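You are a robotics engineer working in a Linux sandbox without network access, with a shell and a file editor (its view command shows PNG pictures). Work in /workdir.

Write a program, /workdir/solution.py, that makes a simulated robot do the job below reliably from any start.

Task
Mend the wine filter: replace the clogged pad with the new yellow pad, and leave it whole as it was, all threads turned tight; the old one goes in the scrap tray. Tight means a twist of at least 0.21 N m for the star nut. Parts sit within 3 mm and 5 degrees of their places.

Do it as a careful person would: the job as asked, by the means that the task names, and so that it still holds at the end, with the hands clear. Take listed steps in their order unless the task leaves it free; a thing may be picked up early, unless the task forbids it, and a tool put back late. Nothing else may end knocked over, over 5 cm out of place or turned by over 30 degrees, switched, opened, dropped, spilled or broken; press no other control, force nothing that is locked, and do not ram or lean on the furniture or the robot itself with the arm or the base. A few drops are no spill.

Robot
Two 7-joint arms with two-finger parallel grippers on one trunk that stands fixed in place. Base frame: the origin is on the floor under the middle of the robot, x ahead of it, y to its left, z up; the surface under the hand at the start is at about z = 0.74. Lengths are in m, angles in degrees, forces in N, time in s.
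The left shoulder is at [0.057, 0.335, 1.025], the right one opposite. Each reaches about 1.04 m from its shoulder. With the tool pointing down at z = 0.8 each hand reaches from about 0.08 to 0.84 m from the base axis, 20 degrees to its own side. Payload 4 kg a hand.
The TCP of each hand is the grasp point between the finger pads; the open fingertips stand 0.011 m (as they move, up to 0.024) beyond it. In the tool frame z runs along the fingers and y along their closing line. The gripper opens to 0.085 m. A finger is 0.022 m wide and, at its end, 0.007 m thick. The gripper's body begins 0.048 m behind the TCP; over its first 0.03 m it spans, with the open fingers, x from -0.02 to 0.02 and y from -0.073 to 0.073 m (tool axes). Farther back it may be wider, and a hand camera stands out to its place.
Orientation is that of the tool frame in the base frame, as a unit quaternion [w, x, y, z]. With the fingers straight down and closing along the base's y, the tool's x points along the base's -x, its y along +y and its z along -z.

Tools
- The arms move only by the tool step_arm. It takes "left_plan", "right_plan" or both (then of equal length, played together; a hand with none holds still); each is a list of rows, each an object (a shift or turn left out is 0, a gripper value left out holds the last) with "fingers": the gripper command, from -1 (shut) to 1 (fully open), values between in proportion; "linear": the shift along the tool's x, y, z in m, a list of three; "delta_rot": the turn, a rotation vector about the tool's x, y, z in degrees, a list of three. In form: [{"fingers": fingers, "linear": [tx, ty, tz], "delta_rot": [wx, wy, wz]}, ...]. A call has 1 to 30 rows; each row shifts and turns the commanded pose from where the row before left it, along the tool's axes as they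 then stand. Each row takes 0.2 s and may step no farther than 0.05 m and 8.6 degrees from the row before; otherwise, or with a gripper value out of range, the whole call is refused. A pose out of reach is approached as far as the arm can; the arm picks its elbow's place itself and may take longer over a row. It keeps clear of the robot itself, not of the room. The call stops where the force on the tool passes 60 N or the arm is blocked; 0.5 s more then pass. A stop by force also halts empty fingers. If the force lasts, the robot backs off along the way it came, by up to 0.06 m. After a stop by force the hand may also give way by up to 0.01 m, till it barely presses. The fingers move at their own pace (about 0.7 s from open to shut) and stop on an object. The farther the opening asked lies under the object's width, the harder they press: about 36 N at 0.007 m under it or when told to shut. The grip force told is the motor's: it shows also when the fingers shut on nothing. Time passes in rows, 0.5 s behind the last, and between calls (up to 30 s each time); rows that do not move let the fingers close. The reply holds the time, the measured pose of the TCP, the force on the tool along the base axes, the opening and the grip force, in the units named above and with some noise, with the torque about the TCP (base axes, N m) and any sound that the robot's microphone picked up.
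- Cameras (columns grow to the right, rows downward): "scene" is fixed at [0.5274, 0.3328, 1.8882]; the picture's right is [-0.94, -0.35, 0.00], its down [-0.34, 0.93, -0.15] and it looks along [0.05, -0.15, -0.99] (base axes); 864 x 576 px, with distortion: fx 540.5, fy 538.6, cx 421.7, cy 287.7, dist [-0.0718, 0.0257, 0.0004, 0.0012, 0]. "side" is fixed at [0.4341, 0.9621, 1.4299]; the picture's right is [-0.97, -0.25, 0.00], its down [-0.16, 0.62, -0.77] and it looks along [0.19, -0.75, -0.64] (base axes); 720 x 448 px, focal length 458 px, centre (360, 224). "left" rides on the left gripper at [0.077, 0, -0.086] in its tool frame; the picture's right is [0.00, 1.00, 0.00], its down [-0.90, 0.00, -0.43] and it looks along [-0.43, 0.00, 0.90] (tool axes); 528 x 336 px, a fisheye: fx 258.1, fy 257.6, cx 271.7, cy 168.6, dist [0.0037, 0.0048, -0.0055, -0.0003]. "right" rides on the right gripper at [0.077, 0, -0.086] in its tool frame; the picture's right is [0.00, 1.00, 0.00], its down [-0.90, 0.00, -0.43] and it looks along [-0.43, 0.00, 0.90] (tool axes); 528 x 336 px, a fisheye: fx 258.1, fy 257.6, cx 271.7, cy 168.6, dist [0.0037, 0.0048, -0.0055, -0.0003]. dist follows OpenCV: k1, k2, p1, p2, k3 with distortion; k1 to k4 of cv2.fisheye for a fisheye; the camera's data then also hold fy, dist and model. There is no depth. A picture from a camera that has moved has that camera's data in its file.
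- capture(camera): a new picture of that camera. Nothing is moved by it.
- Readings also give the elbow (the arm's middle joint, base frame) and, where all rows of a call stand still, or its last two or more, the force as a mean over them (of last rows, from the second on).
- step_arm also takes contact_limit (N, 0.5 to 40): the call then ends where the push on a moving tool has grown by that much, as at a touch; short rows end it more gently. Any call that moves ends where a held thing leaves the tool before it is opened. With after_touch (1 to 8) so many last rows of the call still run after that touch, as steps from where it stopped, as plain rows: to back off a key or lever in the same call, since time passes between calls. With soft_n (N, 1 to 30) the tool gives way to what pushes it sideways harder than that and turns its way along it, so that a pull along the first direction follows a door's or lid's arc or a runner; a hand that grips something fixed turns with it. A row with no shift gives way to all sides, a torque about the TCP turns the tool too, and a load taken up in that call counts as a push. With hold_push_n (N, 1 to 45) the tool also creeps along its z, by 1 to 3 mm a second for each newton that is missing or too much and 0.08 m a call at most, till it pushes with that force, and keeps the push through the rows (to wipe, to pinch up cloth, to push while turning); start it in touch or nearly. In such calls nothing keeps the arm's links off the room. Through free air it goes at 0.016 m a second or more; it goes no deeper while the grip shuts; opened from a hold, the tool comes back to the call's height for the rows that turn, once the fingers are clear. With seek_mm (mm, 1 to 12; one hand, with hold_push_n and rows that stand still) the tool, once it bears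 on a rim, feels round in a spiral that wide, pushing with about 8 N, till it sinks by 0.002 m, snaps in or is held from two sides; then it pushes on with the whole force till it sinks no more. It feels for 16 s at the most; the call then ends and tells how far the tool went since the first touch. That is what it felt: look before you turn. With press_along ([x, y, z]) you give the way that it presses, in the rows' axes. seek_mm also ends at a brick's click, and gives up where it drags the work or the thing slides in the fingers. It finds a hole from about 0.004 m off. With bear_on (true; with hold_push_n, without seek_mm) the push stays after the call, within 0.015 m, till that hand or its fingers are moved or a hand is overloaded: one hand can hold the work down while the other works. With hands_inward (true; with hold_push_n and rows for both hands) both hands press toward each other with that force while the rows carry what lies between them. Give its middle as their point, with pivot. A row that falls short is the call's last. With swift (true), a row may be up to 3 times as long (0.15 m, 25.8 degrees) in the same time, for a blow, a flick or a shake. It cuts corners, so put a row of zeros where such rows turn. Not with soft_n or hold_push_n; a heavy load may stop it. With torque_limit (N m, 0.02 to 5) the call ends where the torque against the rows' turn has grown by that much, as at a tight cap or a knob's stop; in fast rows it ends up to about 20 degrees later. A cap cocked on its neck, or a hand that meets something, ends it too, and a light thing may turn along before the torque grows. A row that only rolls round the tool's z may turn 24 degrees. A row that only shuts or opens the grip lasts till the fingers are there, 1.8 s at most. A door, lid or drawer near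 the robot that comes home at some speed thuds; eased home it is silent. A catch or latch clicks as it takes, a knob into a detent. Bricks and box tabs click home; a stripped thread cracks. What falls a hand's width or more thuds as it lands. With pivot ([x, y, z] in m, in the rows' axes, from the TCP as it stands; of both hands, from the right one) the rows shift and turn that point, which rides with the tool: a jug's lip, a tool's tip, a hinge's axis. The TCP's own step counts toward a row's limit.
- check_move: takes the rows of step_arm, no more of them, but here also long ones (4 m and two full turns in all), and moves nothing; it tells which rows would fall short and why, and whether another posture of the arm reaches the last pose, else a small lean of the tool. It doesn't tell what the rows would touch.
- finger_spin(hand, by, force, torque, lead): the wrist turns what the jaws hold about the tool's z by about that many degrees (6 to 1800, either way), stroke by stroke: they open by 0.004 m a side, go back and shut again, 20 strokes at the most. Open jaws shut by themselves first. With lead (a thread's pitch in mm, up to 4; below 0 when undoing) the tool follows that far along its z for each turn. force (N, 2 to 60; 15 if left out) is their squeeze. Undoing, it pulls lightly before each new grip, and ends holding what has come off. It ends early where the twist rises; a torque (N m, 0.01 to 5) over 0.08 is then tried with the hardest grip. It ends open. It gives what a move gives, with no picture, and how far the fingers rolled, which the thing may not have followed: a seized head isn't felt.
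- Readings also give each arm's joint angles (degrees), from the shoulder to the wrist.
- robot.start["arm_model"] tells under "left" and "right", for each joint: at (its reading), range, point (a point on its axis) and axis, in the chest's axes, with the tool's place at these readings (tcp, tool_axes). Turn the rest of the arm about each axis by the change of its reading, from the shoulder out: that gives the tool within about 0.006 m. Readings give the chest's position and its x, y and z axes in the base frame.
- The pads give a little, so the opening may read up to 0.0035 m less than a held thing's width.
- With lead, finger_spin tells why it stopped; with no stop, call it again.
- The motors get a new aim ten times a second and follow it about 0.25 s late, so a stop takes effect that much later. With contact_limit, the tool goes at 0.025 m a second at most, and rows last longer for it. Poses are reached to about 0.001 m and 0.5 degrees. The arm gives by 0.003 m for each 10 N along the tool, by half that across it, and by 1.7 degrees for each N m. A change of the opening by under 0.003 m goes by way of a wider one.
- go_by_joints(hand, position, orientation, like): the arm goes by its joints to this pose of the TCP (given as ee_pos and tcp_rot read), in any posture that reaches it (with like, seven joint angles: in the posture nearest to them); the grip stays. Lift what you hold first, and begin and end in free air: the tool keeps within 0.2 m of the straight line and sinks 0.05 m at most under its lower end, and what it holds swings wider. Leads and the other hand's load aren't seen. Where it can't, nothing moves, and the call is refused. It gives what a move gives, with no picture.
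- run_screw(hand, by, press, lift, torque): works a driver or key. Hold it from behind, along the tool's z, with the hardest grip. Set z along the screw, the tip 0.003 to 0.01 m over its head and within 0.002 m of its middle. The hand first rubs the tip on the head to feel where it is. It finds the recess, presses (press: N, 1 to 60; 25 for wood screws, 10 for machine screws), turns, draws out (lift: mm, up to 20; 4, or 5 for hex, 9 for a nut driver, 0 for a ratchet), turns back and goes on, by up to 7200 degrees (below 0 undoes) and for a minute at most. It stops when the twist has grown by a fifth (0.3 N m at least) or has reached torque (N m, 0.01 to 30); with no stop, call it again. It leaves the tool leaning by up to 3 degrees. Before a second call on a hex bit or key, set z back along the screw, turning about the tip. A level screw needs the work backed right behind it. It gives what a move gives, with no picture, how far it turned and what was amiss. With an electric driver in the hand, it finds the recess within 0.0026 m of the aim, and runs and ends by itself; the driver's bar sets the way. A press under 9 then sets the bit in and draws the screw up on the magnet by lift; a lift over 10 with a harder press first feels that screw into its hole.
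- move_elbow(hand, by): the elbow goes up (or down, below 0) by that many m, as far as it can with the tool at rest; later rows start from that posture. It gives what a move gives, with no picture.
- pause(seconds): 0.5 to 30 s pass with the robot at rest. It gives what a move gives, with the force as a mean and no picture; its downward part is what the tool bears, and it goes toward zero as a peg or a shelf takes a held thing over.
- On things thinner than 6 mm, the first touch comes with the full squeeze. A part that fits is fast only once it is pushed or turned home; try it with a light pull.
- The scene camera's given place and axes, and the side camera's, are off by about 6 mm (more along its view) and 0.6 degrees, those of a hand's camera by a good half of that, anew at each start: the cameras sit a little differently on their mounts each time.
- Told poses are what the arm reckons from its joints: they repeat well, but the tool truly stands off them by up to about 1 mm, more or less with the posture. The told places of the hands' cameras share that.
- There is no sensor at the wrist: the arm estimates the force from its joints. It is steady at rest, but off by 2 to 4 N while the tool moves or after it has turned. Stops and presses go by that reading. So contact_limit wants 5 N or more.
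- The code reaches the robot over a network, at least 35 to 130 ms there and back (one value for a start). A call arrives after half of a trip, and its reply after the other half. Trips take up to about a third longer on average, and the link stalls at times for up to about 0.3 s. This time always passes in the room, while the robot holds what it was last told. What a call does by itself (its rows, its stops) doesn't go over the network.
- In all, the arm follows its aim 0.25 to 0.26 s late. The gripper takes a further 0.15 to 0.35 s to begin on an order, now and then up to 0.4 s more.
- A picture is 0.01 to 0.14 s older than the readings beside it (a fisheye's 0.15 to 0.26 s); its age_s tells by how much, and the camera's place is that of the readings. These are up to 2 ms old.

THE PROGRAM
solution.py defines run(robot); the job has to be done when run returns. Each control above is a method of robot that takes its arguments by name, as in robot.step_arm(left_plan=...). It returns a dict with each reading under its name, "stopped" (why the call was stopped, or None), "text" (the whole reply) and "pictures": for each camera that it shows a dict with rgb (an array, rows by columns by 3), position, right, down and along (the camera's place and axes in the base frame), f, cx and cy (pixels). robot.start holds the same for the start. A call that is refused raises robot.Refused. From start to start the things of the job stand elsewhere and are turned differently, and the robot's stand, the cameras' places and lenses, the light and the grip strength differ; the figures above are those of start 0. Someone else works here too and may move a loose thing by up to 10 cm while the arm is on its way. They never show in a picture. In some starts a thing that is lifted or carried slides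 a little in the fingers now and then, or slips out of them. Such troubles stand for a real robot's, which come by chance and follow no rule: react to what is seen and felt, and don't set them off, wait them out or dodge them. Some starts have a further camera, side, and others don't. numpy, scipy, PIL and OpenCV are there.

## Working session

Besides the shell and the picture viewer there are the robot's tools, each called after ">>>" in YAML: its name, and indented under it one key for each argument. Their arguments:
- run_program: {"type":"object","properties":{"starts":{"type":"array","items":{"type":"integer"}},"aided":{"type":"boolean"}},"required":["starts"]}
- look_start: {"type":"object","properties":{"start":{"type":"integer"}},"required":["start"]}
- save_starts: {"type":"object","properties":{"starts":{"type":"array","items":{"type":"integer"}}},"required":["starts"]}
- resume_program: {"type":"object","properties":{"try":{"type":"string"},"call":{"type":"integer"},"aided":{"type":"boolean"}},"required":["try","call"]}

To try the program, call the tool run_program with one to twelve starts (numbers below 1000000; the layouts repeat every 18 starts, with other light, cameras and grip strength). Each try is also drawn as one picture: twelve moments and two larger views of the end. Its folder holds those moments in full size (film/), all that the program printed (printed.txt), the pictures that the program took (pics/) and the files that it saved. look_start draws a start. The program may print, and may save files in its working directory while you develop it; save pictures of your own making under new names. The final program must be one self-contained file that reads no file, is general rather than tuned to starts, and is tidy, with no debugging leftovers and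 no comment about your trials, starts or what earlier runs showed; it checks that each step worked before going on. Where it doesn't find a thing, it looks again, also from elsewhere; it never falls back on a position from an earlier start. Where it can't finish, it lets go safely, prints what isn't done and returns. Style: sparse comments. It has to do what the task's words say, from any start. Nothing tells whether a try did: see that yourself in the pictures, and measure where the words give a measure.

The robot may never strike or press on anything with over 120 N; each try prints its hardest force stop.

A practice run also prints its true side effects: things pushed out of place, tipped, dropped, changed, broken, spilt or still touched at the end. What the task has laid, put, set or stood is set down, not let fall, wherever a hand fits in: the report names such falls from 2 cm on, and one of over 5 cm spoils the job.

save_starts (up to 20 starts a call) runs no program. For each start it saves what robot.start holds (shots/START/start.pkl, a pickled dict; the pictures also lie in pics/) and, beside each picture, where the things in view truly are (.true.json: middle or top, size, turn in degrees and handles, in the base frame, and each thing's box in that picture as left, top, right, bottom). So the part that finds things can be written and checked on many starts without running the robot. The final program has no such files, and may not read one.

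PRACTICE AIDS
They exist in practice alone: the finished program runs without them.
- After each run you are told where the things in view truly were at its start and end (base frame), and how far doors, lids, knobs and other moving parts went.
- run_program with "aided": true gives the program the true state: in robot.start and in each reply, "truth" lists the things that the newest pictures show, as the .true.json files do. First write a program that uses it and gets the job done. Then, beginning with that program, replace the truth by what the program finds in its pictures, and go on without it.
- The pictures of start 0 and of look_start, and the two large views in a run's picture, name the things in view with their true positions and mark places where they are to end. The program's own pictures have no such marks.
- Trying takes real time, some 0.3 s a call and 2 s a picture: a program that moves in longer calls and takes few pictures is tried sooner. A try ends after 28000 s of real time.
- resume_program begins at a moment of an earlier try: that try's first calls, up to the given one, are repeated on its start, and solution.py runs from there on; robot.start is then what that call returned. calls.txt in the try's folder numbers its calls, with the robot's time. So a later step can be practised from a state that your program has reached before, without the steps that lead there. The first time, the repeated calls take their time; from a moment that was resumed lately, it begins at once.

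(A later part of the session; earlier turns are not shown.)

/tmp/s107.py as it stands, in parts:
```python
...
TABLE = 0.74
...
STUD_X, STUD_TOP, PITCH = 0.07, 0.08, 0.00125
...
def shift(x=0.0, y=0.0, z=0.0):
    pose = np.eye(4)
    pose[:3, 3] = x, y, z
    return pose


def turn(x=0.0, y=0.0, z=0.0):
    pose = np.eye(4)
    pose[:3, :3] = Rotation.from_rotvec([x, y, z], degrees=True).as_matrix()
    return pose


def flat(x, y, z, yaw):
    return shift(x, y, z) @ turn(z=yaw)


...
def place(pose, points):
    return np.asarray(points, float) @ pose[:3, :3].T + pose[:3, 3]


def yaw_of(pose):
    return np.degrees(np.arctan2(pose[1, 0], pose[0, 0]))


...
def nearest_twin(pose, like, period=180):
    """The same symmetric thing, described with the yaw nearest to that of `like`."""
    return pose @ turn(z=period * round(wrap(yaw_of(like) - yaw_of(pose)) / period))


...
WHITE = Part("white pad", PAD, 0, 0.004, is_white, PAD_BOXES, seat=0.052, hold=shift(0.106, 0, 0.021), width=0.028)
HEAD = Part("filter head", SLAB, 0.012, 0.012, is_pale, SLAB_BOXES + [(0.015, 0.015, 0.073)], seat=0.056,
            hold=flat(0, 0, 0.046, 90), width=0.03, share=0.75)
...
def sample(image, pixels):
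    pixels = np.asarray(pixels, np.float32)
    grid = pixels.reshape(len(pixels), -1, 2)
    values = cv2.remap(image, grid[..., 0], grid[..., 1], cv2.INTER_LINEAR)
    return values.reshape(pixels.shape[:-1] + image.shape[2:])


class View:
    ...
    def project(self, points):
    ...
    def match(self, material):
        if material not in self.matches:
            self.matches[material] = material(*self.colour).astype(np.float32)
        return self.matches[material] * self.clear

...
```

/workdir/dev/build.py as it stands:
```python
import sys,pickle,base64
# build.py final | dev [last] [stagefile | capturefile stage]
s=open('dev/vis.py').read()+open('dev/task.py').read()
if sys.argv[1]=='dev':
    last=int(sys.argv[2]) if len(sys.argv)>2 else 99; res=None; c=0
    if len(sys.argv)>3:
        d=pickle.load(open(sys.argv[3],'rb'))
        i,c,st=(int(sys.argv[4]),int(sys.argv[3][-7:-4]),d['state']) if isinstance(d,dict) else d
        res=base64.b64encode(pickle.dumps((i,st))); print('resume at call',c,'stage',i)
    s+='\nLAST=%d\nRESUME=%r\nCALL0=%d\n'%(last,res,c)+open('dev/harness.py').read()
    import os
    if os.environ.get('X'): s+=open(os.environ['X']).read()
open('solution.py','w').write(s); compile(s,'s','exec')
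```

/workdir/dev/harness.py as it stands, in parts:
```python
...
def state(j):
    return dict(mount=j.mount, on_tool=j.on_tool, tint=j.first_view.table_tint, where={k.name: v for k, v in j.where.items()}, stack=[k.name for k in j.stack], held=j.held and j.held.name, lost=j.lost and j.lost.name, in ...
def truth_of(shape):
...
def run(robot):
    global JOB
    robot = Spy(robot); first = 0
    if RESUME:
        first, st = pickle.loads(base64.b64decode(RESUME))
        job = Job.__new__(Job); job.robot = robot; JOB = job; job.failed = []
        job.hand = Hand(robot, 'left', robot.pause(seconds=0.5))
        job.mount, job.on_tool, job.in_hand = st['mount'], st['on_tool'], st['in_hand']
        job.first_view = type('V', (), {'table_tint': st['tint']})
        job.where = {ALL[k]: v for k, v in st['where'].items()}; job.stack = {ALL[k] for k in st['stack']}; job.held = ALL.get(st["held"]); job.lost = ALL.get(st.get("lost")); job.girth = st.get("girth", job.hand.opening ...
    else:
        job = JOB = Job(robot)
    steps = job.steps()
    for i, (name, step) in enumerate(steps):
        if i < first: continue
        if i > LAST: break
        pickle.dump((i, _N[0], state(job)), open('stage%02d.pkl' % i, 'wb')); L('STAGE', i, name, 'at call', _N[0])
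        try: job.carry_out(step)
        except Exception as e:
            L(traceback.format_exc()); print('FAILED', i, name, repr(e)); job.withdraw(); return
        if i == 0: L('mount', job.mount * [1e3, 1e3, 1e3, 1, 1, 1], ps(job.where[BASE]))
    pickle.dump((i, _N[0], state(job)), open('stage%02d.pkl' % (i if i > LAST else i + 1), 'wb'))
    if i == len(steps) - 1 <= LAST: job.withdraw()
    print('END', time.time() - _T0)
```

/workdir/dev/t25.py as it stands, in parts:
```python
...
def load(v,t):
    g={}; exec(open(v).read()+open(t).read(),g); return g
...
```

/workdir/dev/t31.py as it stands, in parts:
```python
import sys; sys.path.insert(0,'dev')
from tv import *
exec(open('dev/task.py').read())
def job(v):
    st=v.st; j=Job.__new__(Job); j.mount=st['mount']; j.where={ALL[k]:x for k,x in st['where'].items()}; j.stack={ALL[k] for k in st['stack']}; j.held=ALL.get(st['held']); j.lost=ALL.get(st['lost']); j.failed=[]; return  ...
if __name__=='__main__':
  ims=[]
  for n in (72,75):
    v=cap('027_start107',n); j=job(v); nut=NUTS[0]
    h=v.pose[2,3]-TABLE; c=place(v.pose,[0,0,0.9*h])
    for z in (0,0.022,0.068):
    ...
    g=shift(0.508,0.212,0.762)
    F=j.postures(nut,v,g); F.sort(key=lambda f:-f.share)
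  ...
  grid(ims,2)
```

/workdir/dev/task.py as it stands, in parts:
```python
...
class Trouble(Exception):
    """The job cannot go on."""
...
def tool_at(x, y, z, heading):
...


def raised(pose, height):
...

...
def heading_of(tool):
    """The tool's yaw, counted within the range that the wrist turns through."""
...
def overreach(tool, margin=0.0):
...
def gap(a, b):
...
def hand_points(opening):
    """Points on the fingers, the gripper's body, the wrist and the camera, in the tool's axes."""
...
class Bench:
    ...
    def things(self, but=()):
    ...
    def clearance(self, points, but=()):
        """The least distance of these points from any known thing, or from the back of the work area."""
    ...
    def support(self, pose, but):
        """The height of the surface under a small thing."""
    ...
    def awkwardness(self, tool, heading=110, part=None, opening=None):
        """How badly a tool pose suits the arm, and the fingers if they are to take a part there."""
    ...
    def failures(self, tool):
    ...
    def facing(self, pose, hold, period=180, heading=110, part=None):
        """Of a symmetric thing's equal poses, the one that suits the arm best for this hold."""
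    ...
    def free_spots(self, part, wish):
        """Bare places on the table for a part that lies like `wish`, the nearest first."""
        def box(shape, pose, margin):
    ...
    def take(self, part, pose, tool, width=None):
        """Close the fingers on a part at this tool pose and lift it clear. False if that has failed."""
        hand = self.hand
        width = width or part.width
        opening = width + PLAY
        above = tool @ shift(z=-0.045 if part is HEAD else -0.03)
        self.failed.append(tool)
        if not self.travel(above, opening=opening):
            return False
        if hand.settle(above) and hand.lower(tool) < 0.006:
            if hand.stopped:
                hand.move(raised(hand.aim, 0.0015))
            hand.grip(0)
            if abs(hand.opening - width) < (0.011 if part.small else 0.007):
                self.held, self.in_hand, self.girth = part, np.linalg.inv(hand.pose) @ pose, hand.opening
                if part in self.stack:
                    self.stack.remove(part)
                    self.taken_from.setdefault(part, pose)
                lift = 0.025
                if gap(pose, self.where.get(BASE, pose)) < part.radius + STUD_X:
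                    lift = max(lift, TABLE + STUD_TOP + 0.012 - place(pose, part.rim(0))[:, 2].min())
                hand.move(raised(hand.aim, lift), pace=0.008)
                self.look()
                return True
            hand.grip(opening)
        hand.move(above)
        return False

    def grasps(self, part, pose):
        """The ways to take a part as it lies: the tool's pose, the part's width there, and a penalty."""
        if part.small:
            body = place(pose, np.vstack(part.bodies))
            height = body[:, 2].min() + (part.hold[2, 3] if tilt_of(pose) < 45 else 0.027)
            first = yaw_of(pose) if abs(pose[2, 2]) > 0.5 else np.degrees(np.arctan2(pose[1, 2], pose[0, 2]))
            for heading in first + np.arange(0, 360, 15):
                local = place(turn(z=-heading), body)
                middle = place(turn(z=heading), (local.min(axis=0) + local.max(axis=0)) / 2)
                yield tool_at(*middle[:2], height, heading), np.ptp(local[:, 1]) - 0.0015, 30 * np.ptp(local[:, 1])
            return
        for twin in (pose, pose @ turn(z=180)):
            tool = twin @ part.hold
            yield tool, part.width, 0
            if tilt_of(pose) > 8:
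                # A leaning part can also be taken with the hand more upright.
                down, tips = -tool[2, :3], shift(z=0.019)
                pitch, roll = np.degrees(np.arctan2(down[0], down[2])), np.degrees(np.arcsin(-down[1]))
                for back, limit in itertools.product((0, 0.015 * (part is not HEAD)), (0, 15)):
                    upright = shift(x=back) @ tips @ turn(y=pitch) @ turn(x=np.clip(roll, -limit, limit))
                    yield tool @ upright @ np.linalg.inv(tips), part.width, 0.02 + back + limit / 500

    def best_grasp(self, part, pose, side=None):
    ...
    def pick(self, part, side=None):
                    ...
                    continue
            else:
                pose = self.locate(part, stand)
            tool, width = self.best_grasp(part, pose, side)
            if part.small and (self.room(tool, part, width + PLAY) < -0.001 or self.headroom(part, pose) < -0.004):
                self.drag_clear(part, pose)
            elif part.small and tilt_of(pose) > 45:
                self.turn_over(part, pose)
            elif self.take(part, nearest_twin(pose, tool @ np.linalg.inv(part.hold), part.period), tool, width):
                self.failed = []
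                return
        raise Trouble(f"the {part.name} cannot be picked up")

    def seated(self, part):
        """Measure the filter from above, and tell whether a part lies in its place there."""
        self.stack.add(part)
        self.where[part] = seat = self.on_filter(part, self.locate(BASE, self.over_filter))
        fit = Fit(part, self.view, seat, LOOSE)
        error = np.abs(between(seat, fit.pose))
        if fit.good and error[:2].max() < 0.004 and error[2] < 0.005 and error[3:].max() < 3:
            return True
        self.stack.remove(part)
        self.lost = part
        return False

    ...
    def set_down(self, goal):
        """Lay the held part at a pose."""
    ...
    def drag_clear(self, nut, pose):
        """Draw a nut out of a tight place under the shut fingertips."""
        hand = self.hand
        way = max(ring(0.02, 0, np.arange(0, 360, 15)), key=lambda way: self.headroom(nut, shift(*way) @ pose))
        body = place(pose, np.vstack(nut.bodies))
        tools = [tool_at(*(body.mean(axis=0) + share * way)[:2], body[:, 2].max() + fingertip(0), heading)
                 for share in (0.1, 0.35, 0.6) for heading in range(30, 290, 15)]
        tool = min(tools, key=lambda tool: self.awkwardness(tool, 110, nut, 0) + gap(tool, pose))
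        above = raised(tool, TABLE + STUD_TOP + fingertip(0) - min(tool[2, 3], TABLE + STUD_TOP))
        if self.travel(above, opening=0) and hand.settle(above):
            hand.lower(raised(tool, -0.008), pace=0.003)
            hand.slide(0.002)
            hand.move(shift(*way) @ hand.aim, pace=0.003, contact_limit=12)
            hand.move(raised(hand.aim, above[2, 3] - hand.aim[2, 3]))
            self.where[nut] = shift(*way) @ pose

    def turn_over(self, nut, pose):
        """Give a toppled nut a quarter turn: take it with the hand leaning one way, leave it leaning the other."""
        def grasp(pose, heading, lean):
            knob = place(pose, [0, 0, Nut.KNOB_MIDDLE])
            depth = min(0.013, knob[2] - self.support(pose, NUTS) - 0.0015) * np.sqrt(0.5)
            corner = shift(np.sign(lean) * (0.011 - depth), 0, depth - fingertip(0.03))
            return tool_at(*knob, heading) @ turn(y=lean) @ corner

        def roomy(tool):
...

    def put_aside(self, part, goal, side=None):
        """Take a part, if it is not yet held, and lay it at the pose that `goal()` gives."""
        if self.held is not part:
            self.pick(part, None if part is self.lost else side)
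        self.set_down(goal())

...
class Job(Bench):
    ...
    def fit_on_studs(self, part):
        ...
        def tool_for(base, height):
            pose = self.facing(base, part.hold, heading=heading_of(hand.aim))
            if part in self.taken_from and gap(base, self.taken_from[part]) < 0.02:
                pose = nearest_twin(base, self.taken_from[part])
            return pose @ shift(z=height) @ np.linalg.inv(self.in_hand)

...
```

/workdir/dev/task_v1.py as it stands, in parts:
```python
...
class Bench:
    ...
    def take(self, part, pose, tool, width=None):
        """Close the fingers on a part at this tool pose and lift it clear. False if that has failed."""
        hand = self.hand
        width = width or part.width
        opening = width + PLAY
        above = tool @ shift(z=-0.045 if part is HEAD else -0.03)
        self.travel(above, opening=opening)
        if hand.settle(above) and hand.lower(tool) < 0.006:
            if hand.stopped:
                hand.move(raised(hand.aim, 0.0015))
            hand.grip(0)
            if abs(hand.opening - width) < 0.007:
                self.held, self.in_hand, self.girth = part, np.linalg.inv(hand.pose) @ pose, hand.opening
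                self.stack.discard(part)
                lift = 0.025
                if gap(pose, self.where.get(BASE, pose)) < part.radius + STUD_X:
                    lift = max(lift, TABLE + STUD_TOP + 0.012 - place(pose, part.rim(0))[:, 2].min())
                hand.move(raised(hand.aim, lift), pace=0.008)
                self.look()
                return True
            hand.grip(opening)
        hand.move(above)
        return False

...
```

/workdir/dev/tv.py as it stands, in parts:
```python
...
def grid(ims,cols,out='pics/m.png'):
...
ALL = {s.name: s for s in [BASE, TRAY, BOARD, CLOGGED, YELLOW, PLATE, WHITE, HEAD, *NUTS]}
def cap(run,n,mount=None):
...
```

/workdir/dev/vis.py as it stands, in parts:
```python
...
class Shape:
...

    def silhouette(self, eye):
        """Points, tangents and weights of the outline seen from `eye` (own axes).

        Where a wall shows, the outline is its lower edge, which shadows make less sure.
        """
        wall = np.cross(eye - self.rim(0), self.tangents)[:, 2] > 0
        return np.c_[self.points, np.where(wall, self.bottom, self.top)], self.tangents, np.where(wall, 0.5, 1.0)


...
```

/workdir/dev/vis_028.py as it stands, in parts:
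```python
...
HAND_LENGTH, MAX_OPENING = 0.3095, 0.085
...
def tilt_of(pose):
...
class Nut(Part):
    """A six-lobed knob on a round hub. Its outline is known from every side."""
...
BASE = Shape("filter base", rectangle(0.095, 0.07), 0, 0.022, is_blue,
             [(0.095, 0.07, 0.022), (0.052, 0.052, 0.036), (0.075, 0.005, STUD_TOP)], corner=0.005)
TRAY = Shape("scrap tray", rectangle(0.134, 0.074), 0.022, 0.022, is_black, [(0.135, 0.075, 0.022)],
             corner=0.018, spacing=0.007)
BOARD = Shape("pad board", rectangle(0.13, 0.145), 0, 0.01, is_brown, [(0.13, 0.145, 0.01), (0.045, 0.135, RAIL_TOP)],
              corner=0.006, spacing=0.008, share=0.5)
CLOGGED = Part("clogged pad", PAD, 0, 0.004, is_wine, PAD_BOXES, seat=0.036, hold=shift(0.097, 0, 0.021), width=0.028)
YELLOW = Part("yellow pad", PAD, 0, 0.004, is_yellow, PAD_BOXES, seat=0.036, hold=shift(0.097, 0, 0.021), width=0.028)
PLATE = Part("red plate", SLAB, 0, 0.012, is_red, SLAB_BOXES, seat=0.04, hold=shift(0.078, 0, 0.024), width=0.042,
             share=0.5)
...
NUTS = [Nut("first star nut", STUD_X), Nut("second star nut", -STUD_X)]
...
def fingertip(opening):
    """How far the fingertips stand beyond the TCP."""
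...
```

```bash
cd /workdir; cat > dev/t34.py <<'E'
import sys,re; sys.path.insert(0,'dev')
from tv import *
run='027_start102'
L=open(f'runs/{run}/log.txt').read().split('\n')
def rect(v,pose,z):
    ax=np.arange(-.125,.125,.0004); ay=np.arange(.075,-.075,-.0004); x,y=np.meshgrid(ax,ay)
    return (np.clip(sample(v.rgb,v.project(place(pose,np.stack([x,y,x*0+z],-1))))*1.35,0,255))[:,:,::-1].astype(np.uint8)
ims=[]
for name in ('red plate','white pad','filter head'):
    k=0
    for a,b in zip(L,L[1:]):
        m=re.match(r'\s+spot '+name+r' \(([-\d.]+) ([-\d.]+) ([-\d.]+)\|([-\d.]+)',b)
        if m and 'capture' in a and k<2:
            v=cap(run,int(re.match(r'\s+#(\d+)',a)[1])); x,y,z,yaw=map(float,m.groups())
            ims.append(rect(v,flat(x/1e3,y/1e3,z/1e3,yaw),ALL[name].top)); k+=1
grid(ims,2)
E
python3 dev/t34.py
```

```text
(no output)
```

View /workdir/pics/m.png

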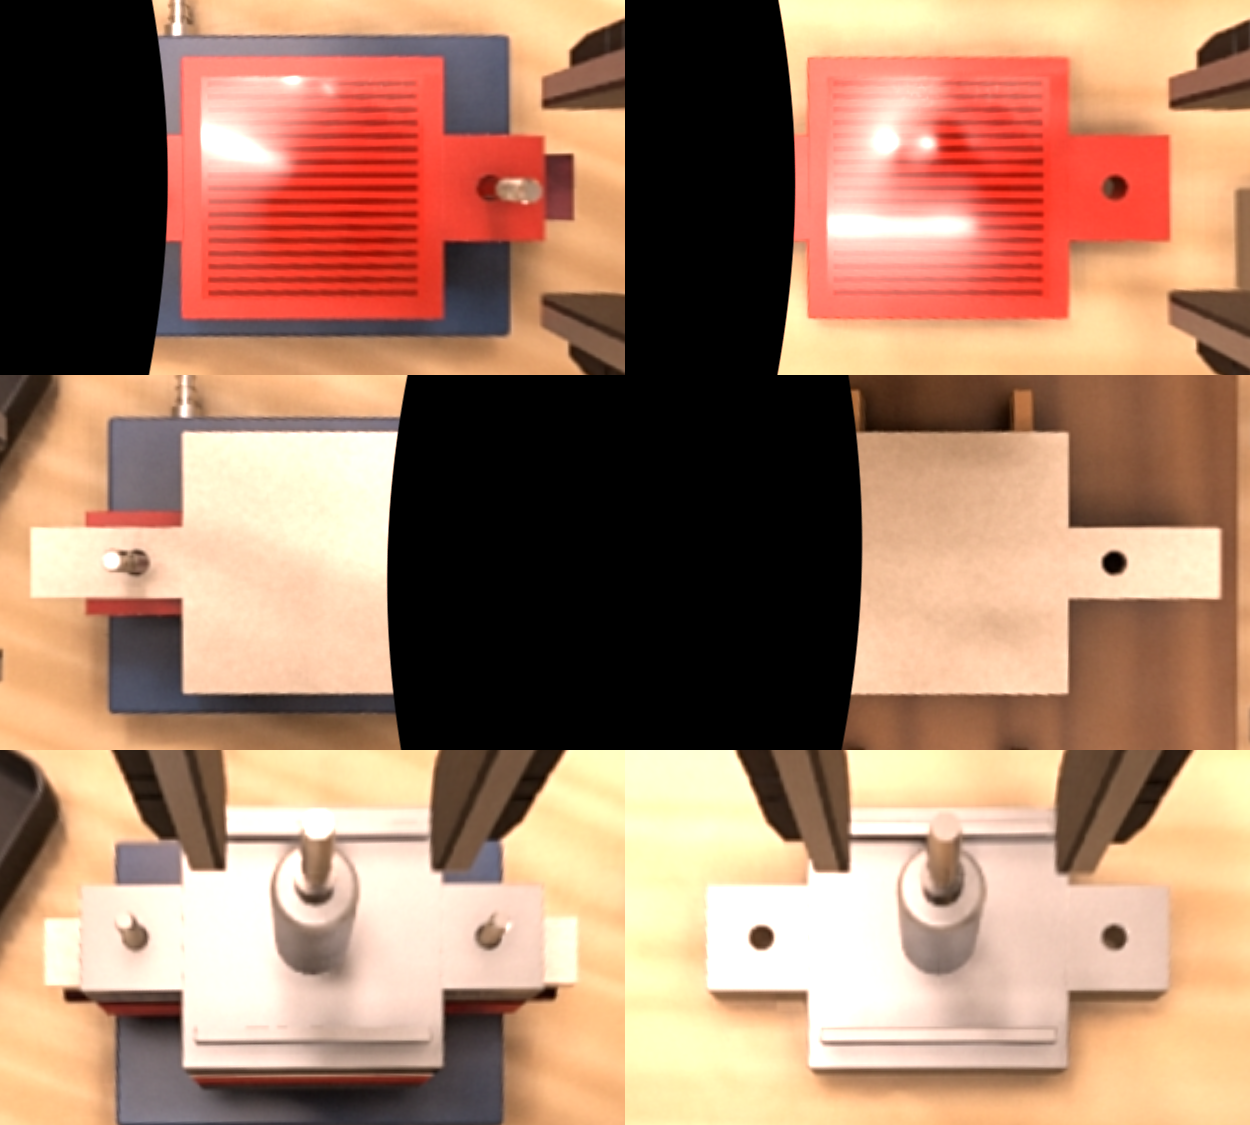

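```bash
cd /workdir; python3 - <<'E'
s=open('dev/task.py').read()
def rep(old,new):
    global s
    assert s.count(old)==1,(s.count(old),old); s=s.replace(old,new)
rep('''            elif self.take(part, nearest_twin(pose, tool @ np.linalg.inv(part.hold), part.period), tool, width):
                self.failed = []
                return
''','''            elif self.take(part, held_as := nearest_twin(pose, tool @ np.linalg.inv(part.hold), part.period), tool, width):
                self.homes[part] = self.homes.get(part, pose) @ np.linalg.inv(pose) @ held_as
                self.failed = []
                return
''')
rep('''                if part in self.stack:
                    self.stack.remove(part)
                    self.taken_from.setdefault(part, pose)
''','''                self.stack.discard(part)
''')
open('/tmp/x.py','w').write(s)
E
grep -n "taken_from" dev/task.py
```

```text
191:        self.taken_from = {}
507:                    self.taken_from.setdefault(part, pose)
845:                self.pick(part, self.where.get(part) if part in self.taken_from and part is not self.lost else None)
861:            if part in self.taken_from and gap(base, self.taken_from[part]) < 0.02:
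862:                pose = nearest_twin(base, self.taken_from[part])
```

```bash
cd /workdir; python3 - <<'E'
s=open('dev/task.py').read()
def rep(old,new):
    global s
    assert s.count(old)==1,(s.count(old),old); s=s.replace(old,new)
rep('''            elif self.take(part, nearest_twin(pose, tool @ np.linalg.inv(part.hold), part.period), tool, width):
                self.failed = []
                return
''','''            elif self.take(part, self.seen_from(tool, part, pose), tool, width):
                self.failed = []
                return
''')
rep('''    def seated(self, part):''','''    def seen_from(self, tool, part, pose):
        """Describe a part from the end that is to be held, and note which way that end lay in the filter."""
        twin = self.where[part] = nearest_twin(pose, tool @ np.linalg.inv(part.hold), part.period)
        if part in self.stack:
            self.home_yaw[part] = yaw_of(twin)
        elif part in self.home_yaw:
            self.home_yaw[part] += yaw_of(twin) - yaw_of(pose)
        return twin

    def seated(self, part):''')
rep('''                if part in self.stack:
                    self.stack.remove(part)
                    self.taken_from.setdefault(part, pose)
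''','''                self.stack.discard(part)
''')
rep("self.taken_from = {}","self.home_yaw = {}")
rep("if part in self.taken_from and part is not self.lost else None)","if part in self.home_yaw and part is not self.lost else None)")
rep('''            pose = self.facing(base, part.hold, heading=heading_of(hand.aim))
            if part in self.taken_from and gap(base, self.taken_from[part]) < 0.02:
                pose = nearest_twin(base, self.taken_from[part])
''','''            pose = nearest_twin(base, turn(z=self.home_yaw.get(part, 0)))
            if part not in self.home_yaw or self.awkwardness(pose @ shift(z=STUD_TOP) @ part.hold) > 0.09:
                pose = self.facing(base, part.hold, heading=heading_of(hand.aim))
''')
open('dev/task.py','w').write(s)
s=open('dev/harness.py').read()
s=s.replace("j.taken_from","j.home_yaw").replace("job.taken_from","job.home_yaw")
open('dev/harness.py','w').write(s)
E
cat > dev/t35.py <<'E'
import sys,glob,json; sys.path.insert(0,'dev')
from t31 import *
import re
j=Job.__new__(Job)
for s in range(18):
    T=json.load(open(glob.glob(f'shots/{s}/**/*scene*.true.json',recursive=True)[0]))
    T=T if isinstance(T,list) else T['things']
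    t=[t for t in T if t['name']=='red filter plate' or t['name']=='filter head'][0]
    b=flat(*t['centre'][:2],TABLE,t['yaw'])
    print(s,t['centre'],t['yaw'],[ '%s %.0f %.3f'%(p.name[:3],heading_of(b@turn(z=a)@p.hold),j.awkwardness(b@turn(z=a)@shift(z=STUD_TOP)@p.hold)) for p in (WHITE,HEAD) for a in (0,180)])
E
python3 dev/t35.py
```

```text
0 [0.713, 0.193, 0.786] -96.0 ['whi 264 0.038', 'whi 84 0.007', 'fil -6 0.229', 'fil 174 0.016']
1 [0.655, 0.091, 0.786] -99.0 ['whi 261 0.038', 'whi 81 0.007', 'fil -9 0.230', 'fil 171 0.015']
2 [0.537, 0.174, 0.786] -55.0 ['whi 305 0.249', 'whi 125 0.004', 'fil 35 0.019', 'fil 215 0.026']
3 [0.693, 0.148, 0.786] -97.0 ['whi 263 0.038', 'whi 83 0.007', 'fil -7 0.229', 'fil 173 0.016']
4 [0.657, 0.157, 0.786] -121.0 ['whi 239 0.032', 'whi 59 0.013', 'fil 329 0.255', 'fil 149 0.010']
5 [0.656, 0.172, 0.786] -112.0 ['whi 248 0.035', 'whi 68 0.011', 'fil 338 0.257', 'fil 158 0.012']
6 [0.671, 0.108, 0.786] -93.0 ['whi 267 0.039', 'whi 87 0.006', 'fil -3 0.228', 'fil 177 0.017']
7 [0.595, 0.118, 0.786] -119.0 ['whi 241 0.033', 'whi 61 0.012', 'fil 331 0.255', 'fil 151 0.010']
8 [0.67, 0.108, 0.786] -94.0 ['whi 266 0.039', 'whi 86 0.006', 'fil -4 0.229', 'fil 176 0.017']
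9 [0.684, 0.167, 0.786] -113.0 ['whi 247 0.034', 'whi 67 0.011', 'fil 337 0.257', 'fil 157 0.012']
10 [0.706, 0.165, 0.786] -93.0 ['whi 267 0.071', 'whi 87 0.006', 'fil -3 0.228', 'fil 177 0.017']
11 [0.675, 0.164, 0.786] -115.0 ['whi 245 0.034', 'whi 65 0.011', 'fil 335 0.256', 'fil 155 0.011']
12 [0.629, 0.158, 0.786] -71.0 ['whi 289 0.045', 'whi 109 0.000', 'fil 19 0.223', 'fil 199 0.022']
13 [0.628, 0.2, 0.786] -86.0 ['whi 274 0.041', 'whi 94 0.004', 'fil 4 0.227', 'fil 184 0.018']
14 [0.64, 0.171, 0.786] -52.0 ['whi 308 0.250', 'whi 128 0.004', 'fil 38 0.018', 'fil 218 0.027']
15 [0.627, 0.215, 0.786] -101.0 ['whi 259 0.037', 'whi 79 0.008', 'fil -11 0.230', 'fil 169 0.015']
16 [0.61, 0.186, 0.786] -96.0 ['whi 264 0.038', 'whi 84 0.007', 'fil -6 0.229', 'fil 174 0.016']
17 [0.527, 0.137, 0.786] -103.0 ['whi 257 0.037', 'whi 77 0.008', 'fil -13 0.231', 'fil 167 0.014']
```

```bash
cd /workdir; python3 dev/build.py final; awk '{ if (length($0) > 120) print FNR": "$0 }' solution.py; python3 -m pyflakes solution.py 2>&1 | head; wc -l solution.py
```

```text
547:     return np.array(points + [(x, y, z) for x, z in ((0.06, -0.093), (0.095, -0.077), (0.11, -0.11)) for y in (-0.025, 0.025)])
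749:         taken = [box(shape, pose, 0.03 if shape.small or shape is BASE else 0.005) for shape, pose in self.things([part])]
751:         spots = [flat(x, y, TABLE, yaw_of(wish)) for x in np.arange(front, 0.64, 0.01) for y in np.arange(-0.2, 0.6, 0.01)]
1142:             return (not overreach(tool, 0.03) and wrist[0] > 0.24 and 20 < heading_of(tool) < 280 and not self.failures(tool)
1143:                     and min(self.clearance(place(tool @ shift(z=z), hand_points(0.046)), [nut]) for z in (0, -0.04)) > 0.004)
1180:                         roomy(leaning) and roomy(turned @ np.linalg.inv(goal) @ leaning) for leaning, turned in turns(goal)):
python3.13: No module named pyflakes
1537 solution.py
```

```bash
cd /workdir; python3 - <<'E'
s=open('dev/task.py').read()
def rep(old,new):
    global s
    assert s.count(old)==1,(s.count(old),old); s=s.replace(old,new)
rep('''    return np.array(points + [(x, y, z) for x, z in ((0.06, -0.093), (0.095, -0.077), (0.11, -0.11)) for y in (-0.025, 0.025)])
''','''    points += [(x, y, z) for x, z in ((0.06, -0.093), (0.095, -0.077), (0.11, -0.11)) for y in (-0.025, 0.025)]
    return np.array(points)
''')
rep('''        taken = [box(shape, pose, 0.03 if shape.small or shape is BASE else 0.005) for shape, pose in self.things([part])]
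''','''        taken = [box(shape, pose, 0.03 if shape.small or shape is BASE else 0.005)
                 for shape, pose in self.things([part])]
''')
rep('''        spots = [flat(x, y, TABLE, yaw_of(wish)) for x in np.arange(front, 0.64, 0.01) for y in np.arange(-0.2, 0.6, 0.01)]
''','''        spots = [flat(x, y, TABLE, yaw_of(wish))
                 for x in np.arange(front, 0.64, 0.01) for y in np.arange(-0.2, 0.6, 0.01)]
''')
a=s.index('    def turn_over(self, nut, pose):'); b=s.index('    def put_aside(')
s=s[:a]+'''    def quarter_turns(self, pose):
        """Leaning grasps of a toppled nut, each with the pose that leaning the other way leaves the nut in."""
        inverted = tilt_of(pose) > 135
        if inverted:
            options = [(yaw_of(pose) + k, lean) for k in range(0, 360, 60) for lean in (45, -45)]
        else:
            yaw = np.degrees(np.arctan2(pose[1, 2], pose[0, 2]))
            options = [(yaw, 45), (yaw + 180, -45)]
        middle = place(pose, [0, 0, Nut.KNOB_MIDDLE])
        depth = min(0.013, middle[2] - self.support(pose, NUTS) - 0.0015) * np.sqrt(0.5)
        for heading, lean in options:
            knob = tool_at(*middle, heading)
            tool = knob @ turn(y=lean) @ shift(np.sign(lean) * (0.011 - depth), 0, depth - fingertip(0.03))
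            turned = knob @ turn(y=-np.sign(lean) * min(tilt_of(pose), 90)) @ np.linalg.inv(knob) @ pose
            yield tool, raised(turned, TABLE + inverted * Nut.ON_SIDE[2, 3] - turned[2, 3])

    def roomy(self, nut, tool):
        """Whether the arm and the hand, which may lean, can come to a nut at this tool pose."""
        wrist = place(tool, [0, 0, -HAND_LENGTH])
        if overreach(tool, 0.03) or wrist[0] < 0.24 or not 20 < heading_of(tool) < 280 or self.failures(tool):
            return False
        return all(self.clearance(place(tool @ shift(z=z), hand_points(0.046)), [nut]) > 0.004 for z in (0, -0.04))

    def landings(self, nut, pose, tool, lying):
        """Poses on the bare table, with the tilt and height of `lying`, where a nut so taken can be left."""
        here = shift(*lying[:2, 3])
        spots = itertools.islice(self.free_spots(nut, here), 0, None, 10)
        for spot in itertools.chain([here] if self.support(here, NUTS) == TABLE else [], spots):
            for yaw in (0, 45, -45, 90, -90, 135, -135, 180):
                goal = flat(*spot[:2, 3], 0, yaw) @ np.linalg.inv(here) @ lying
                if self.roomy(nut, goal @ np.linalg.inv(pose) @ tool):
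                    yield goal

    def turn_over(self, nut, pose):
        """Give a toppled nut a quarter turn. Where there is no room for that, carry it to where there is."""
        def moves():
            for tool, turned in self.quarter_turns(pose):
                if self.roomy(nut, tool):
                    yield from ((tool, 0.032, goal) for goal in self.landings(nut, pose, tool, turned))
            tool, width = self.best_grasp(nut, pose)
            for goal in self.landings(nut, pose, tool, raised(pose, TABLE - self.support(pose, NUTS))):
                if any(self.roomy(nut, leaning) and self.roomy(nut, turned @ np.linalg.inv(goal) @ leaning)
                       for leaning, turned in self.quarter_turns(goal)):
                    yield tool, width, goal

        for tool, width, goal in moves():
            if self.take(nut, pose, tool, width):
                self.set_down(goal)
            return
        raise Trouble(f"there is no room to stand the {nut.name} up")

'''+s[b:]
open('dev/task.py','w').write(s)
E
cat > dev/t36.py <<'E'
# turn_over's choice: new against old code, on random toppled nuts
import sys; sys.path.insert(0,'dev')
from t31 import *
old={}; exec(open('dev/vis_028.py').read()+open('dev/task_028.py').read(),old)
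v=cap('027_start107',72); rng=np.random.default_rng(0)
def mk(ns):
    J=ns['Job']; j=J.__new__(J); A={s.name:s for s in [ns[k] for k in 'BASE TRAY BOARD CLOGGED YELLOW PLATE WHITE HEAD'.split()]+ns['NUTS']}
    j.where={A[k]:x for k,x in v.st['where'].items()}; j.stack={A[k] for k in v.st['stack']}; j.held=j.lost=None; j.failed=[]; j.out=[]
    j.take=lambda n,p,t,w:j.out.append(t) or True; j.set_down=lambda g:j.out.append(g); return j,ns['NUTS'][0]
for i in range(14):
    p=shift(rng.uniform(.33,.66),rng.uniform(-.05,.3))
    j,n=mk(globals())
    p=flat(*p[:2,3],j.support(p,NUTS),rng.uniform(0,360))@[Nut.ON_SIDE,Nut.LEANING,Nut.UPSIDE_DOWN][i%3]
    r=[]
    for ns in (globals(),old):
        j,n=mk(ns); t=time.time()
        try: j.turn_over(n,p); r.append('tilt %.0f -> (%.0f %.0f %.0f) t%.0f %.1fs'%(180-tilt_of(j.out[0]),*j.out[1][:3,3]*1e3,tilt_of(j.out[1]),time.time()-t))
        except Exception as e: r.append(repr(e))
    print((p[:3,3]*1e3).round(),round(tilt_of(p)),r)
E
python3 dev/t36.py
```

```text
[528.  41. 777.] 90 ['tilt 0 -> (395 -10 754) t90 0.1s', 'tilt 0 -> (405 -80 754) t90 0.2s']
[325. 241. 748.] 65 ['tilt 0 -> (345 240 748) t65 0.1s', 'tilt 0 -> (335 210 748) t65 0.1s']
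[530. 205. 834.] 180 ['tilt 0 -> (405 250 766) t180 0.1s', 'tilt 0 -> (405 250 766) t180 0.1s']
[626. 235. 754.] 90 ['tilt 0 -> (405 250 754) t90 0.1s', 'tilt 0 -> (405 250 754) t90 0.1s']
[614. -26. 748.] 65 ['tilt 0 -> (435 -150 748) t65 0.1s', 'tilt 0 -> (425 -30 748) t65 0.1s']
[388. 252. 766.] 180 ['tilt 45 -> (383 233 754) t90 0.0s', 'tilt 45 -> (383 233 754) t90 0.1s']
[416.  96. 754.] 90 ['tilt 0 -> (385 170 754) t90 0.1s', 'tilt 0 -> (365 100 754) t90 0.1s']
[378. 194. 748.] 65 ['tilt 0 -> (378 194 748) t65 0.0s', 'tilt 0 -> (375 190 748) t65 0.1s']
[533.  84. 834.] 180 ['tilt 0 -> (365 80 766) t180 0.1s', 'tilt 0 -> (395 -10 766) t180 0.2s']
[661. 200. 754.] 90 ['tilt 0 -> (405 250 754) t90 0.1s', 'tilt 0 -> (405 250 754) t90 0.1s']
[549.  77. 816.] 65 ['tilt 0 -> (425 -20 794) t65 0.1s', 'tilt 0 -> (425 -20 794) t65 0.1s']
[568. 134. 834.] 180 ['tilt 0 -> (385 170 766) t180 0.1s', 'tilt 0 -> (385 170 766) t180 0.1s']
[478. 267. 754.] 90 ['tilt 0 -> (405 270 754) t90 0.1s', 'tilt 0 -> (405 270 754) t90 0.1s']
[453. 139. 748.] 65 ['tilt 0 -> (385 170 748) t65 0.1s', 'tilt 0 -> (385 170 748) t65 0.1s']
```

```bash
cd /workdir; python3 - <<'E'
s=open('dev/task.py').read()
def rep(old,new):
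    global s
    assert s.count(old)==1,(s.count(old),old); s=s.replace(old,new)
rep('''raised(pose, TABLE - self.support(pose, NUTS))):''','''raised(pose, TABLE - nut.body(pose)[:, 2].min())):''')
s=s.replace("place(pose, np.vstack(part.bodies))","part.body(pose)").replace("place(pose, np.vstack(nut.bodies))","nut.body(pose)")
open('dev/task.py','w').write(s)
s=open('dev/vis.py').read()
rep('''    def silhouette(self, eye):
        frame =''','''    def body(self, pose):
        return place(pose, np.vstack(self.bodies))

    def silhouette(self, eye):
        frame =''')
open('dev/vis.py','w').write(s)
E
python3 dev/t36.py | sed -n 11p; X=dev/x3.py python3 dev/build.py dev 99
```

```text
[549.  77. 816.] 65 ['tilt 0 -> (405 -30 749) t65 0.1s', 'tilt 0 -> (425 -20 794) t65 0.1s']
```

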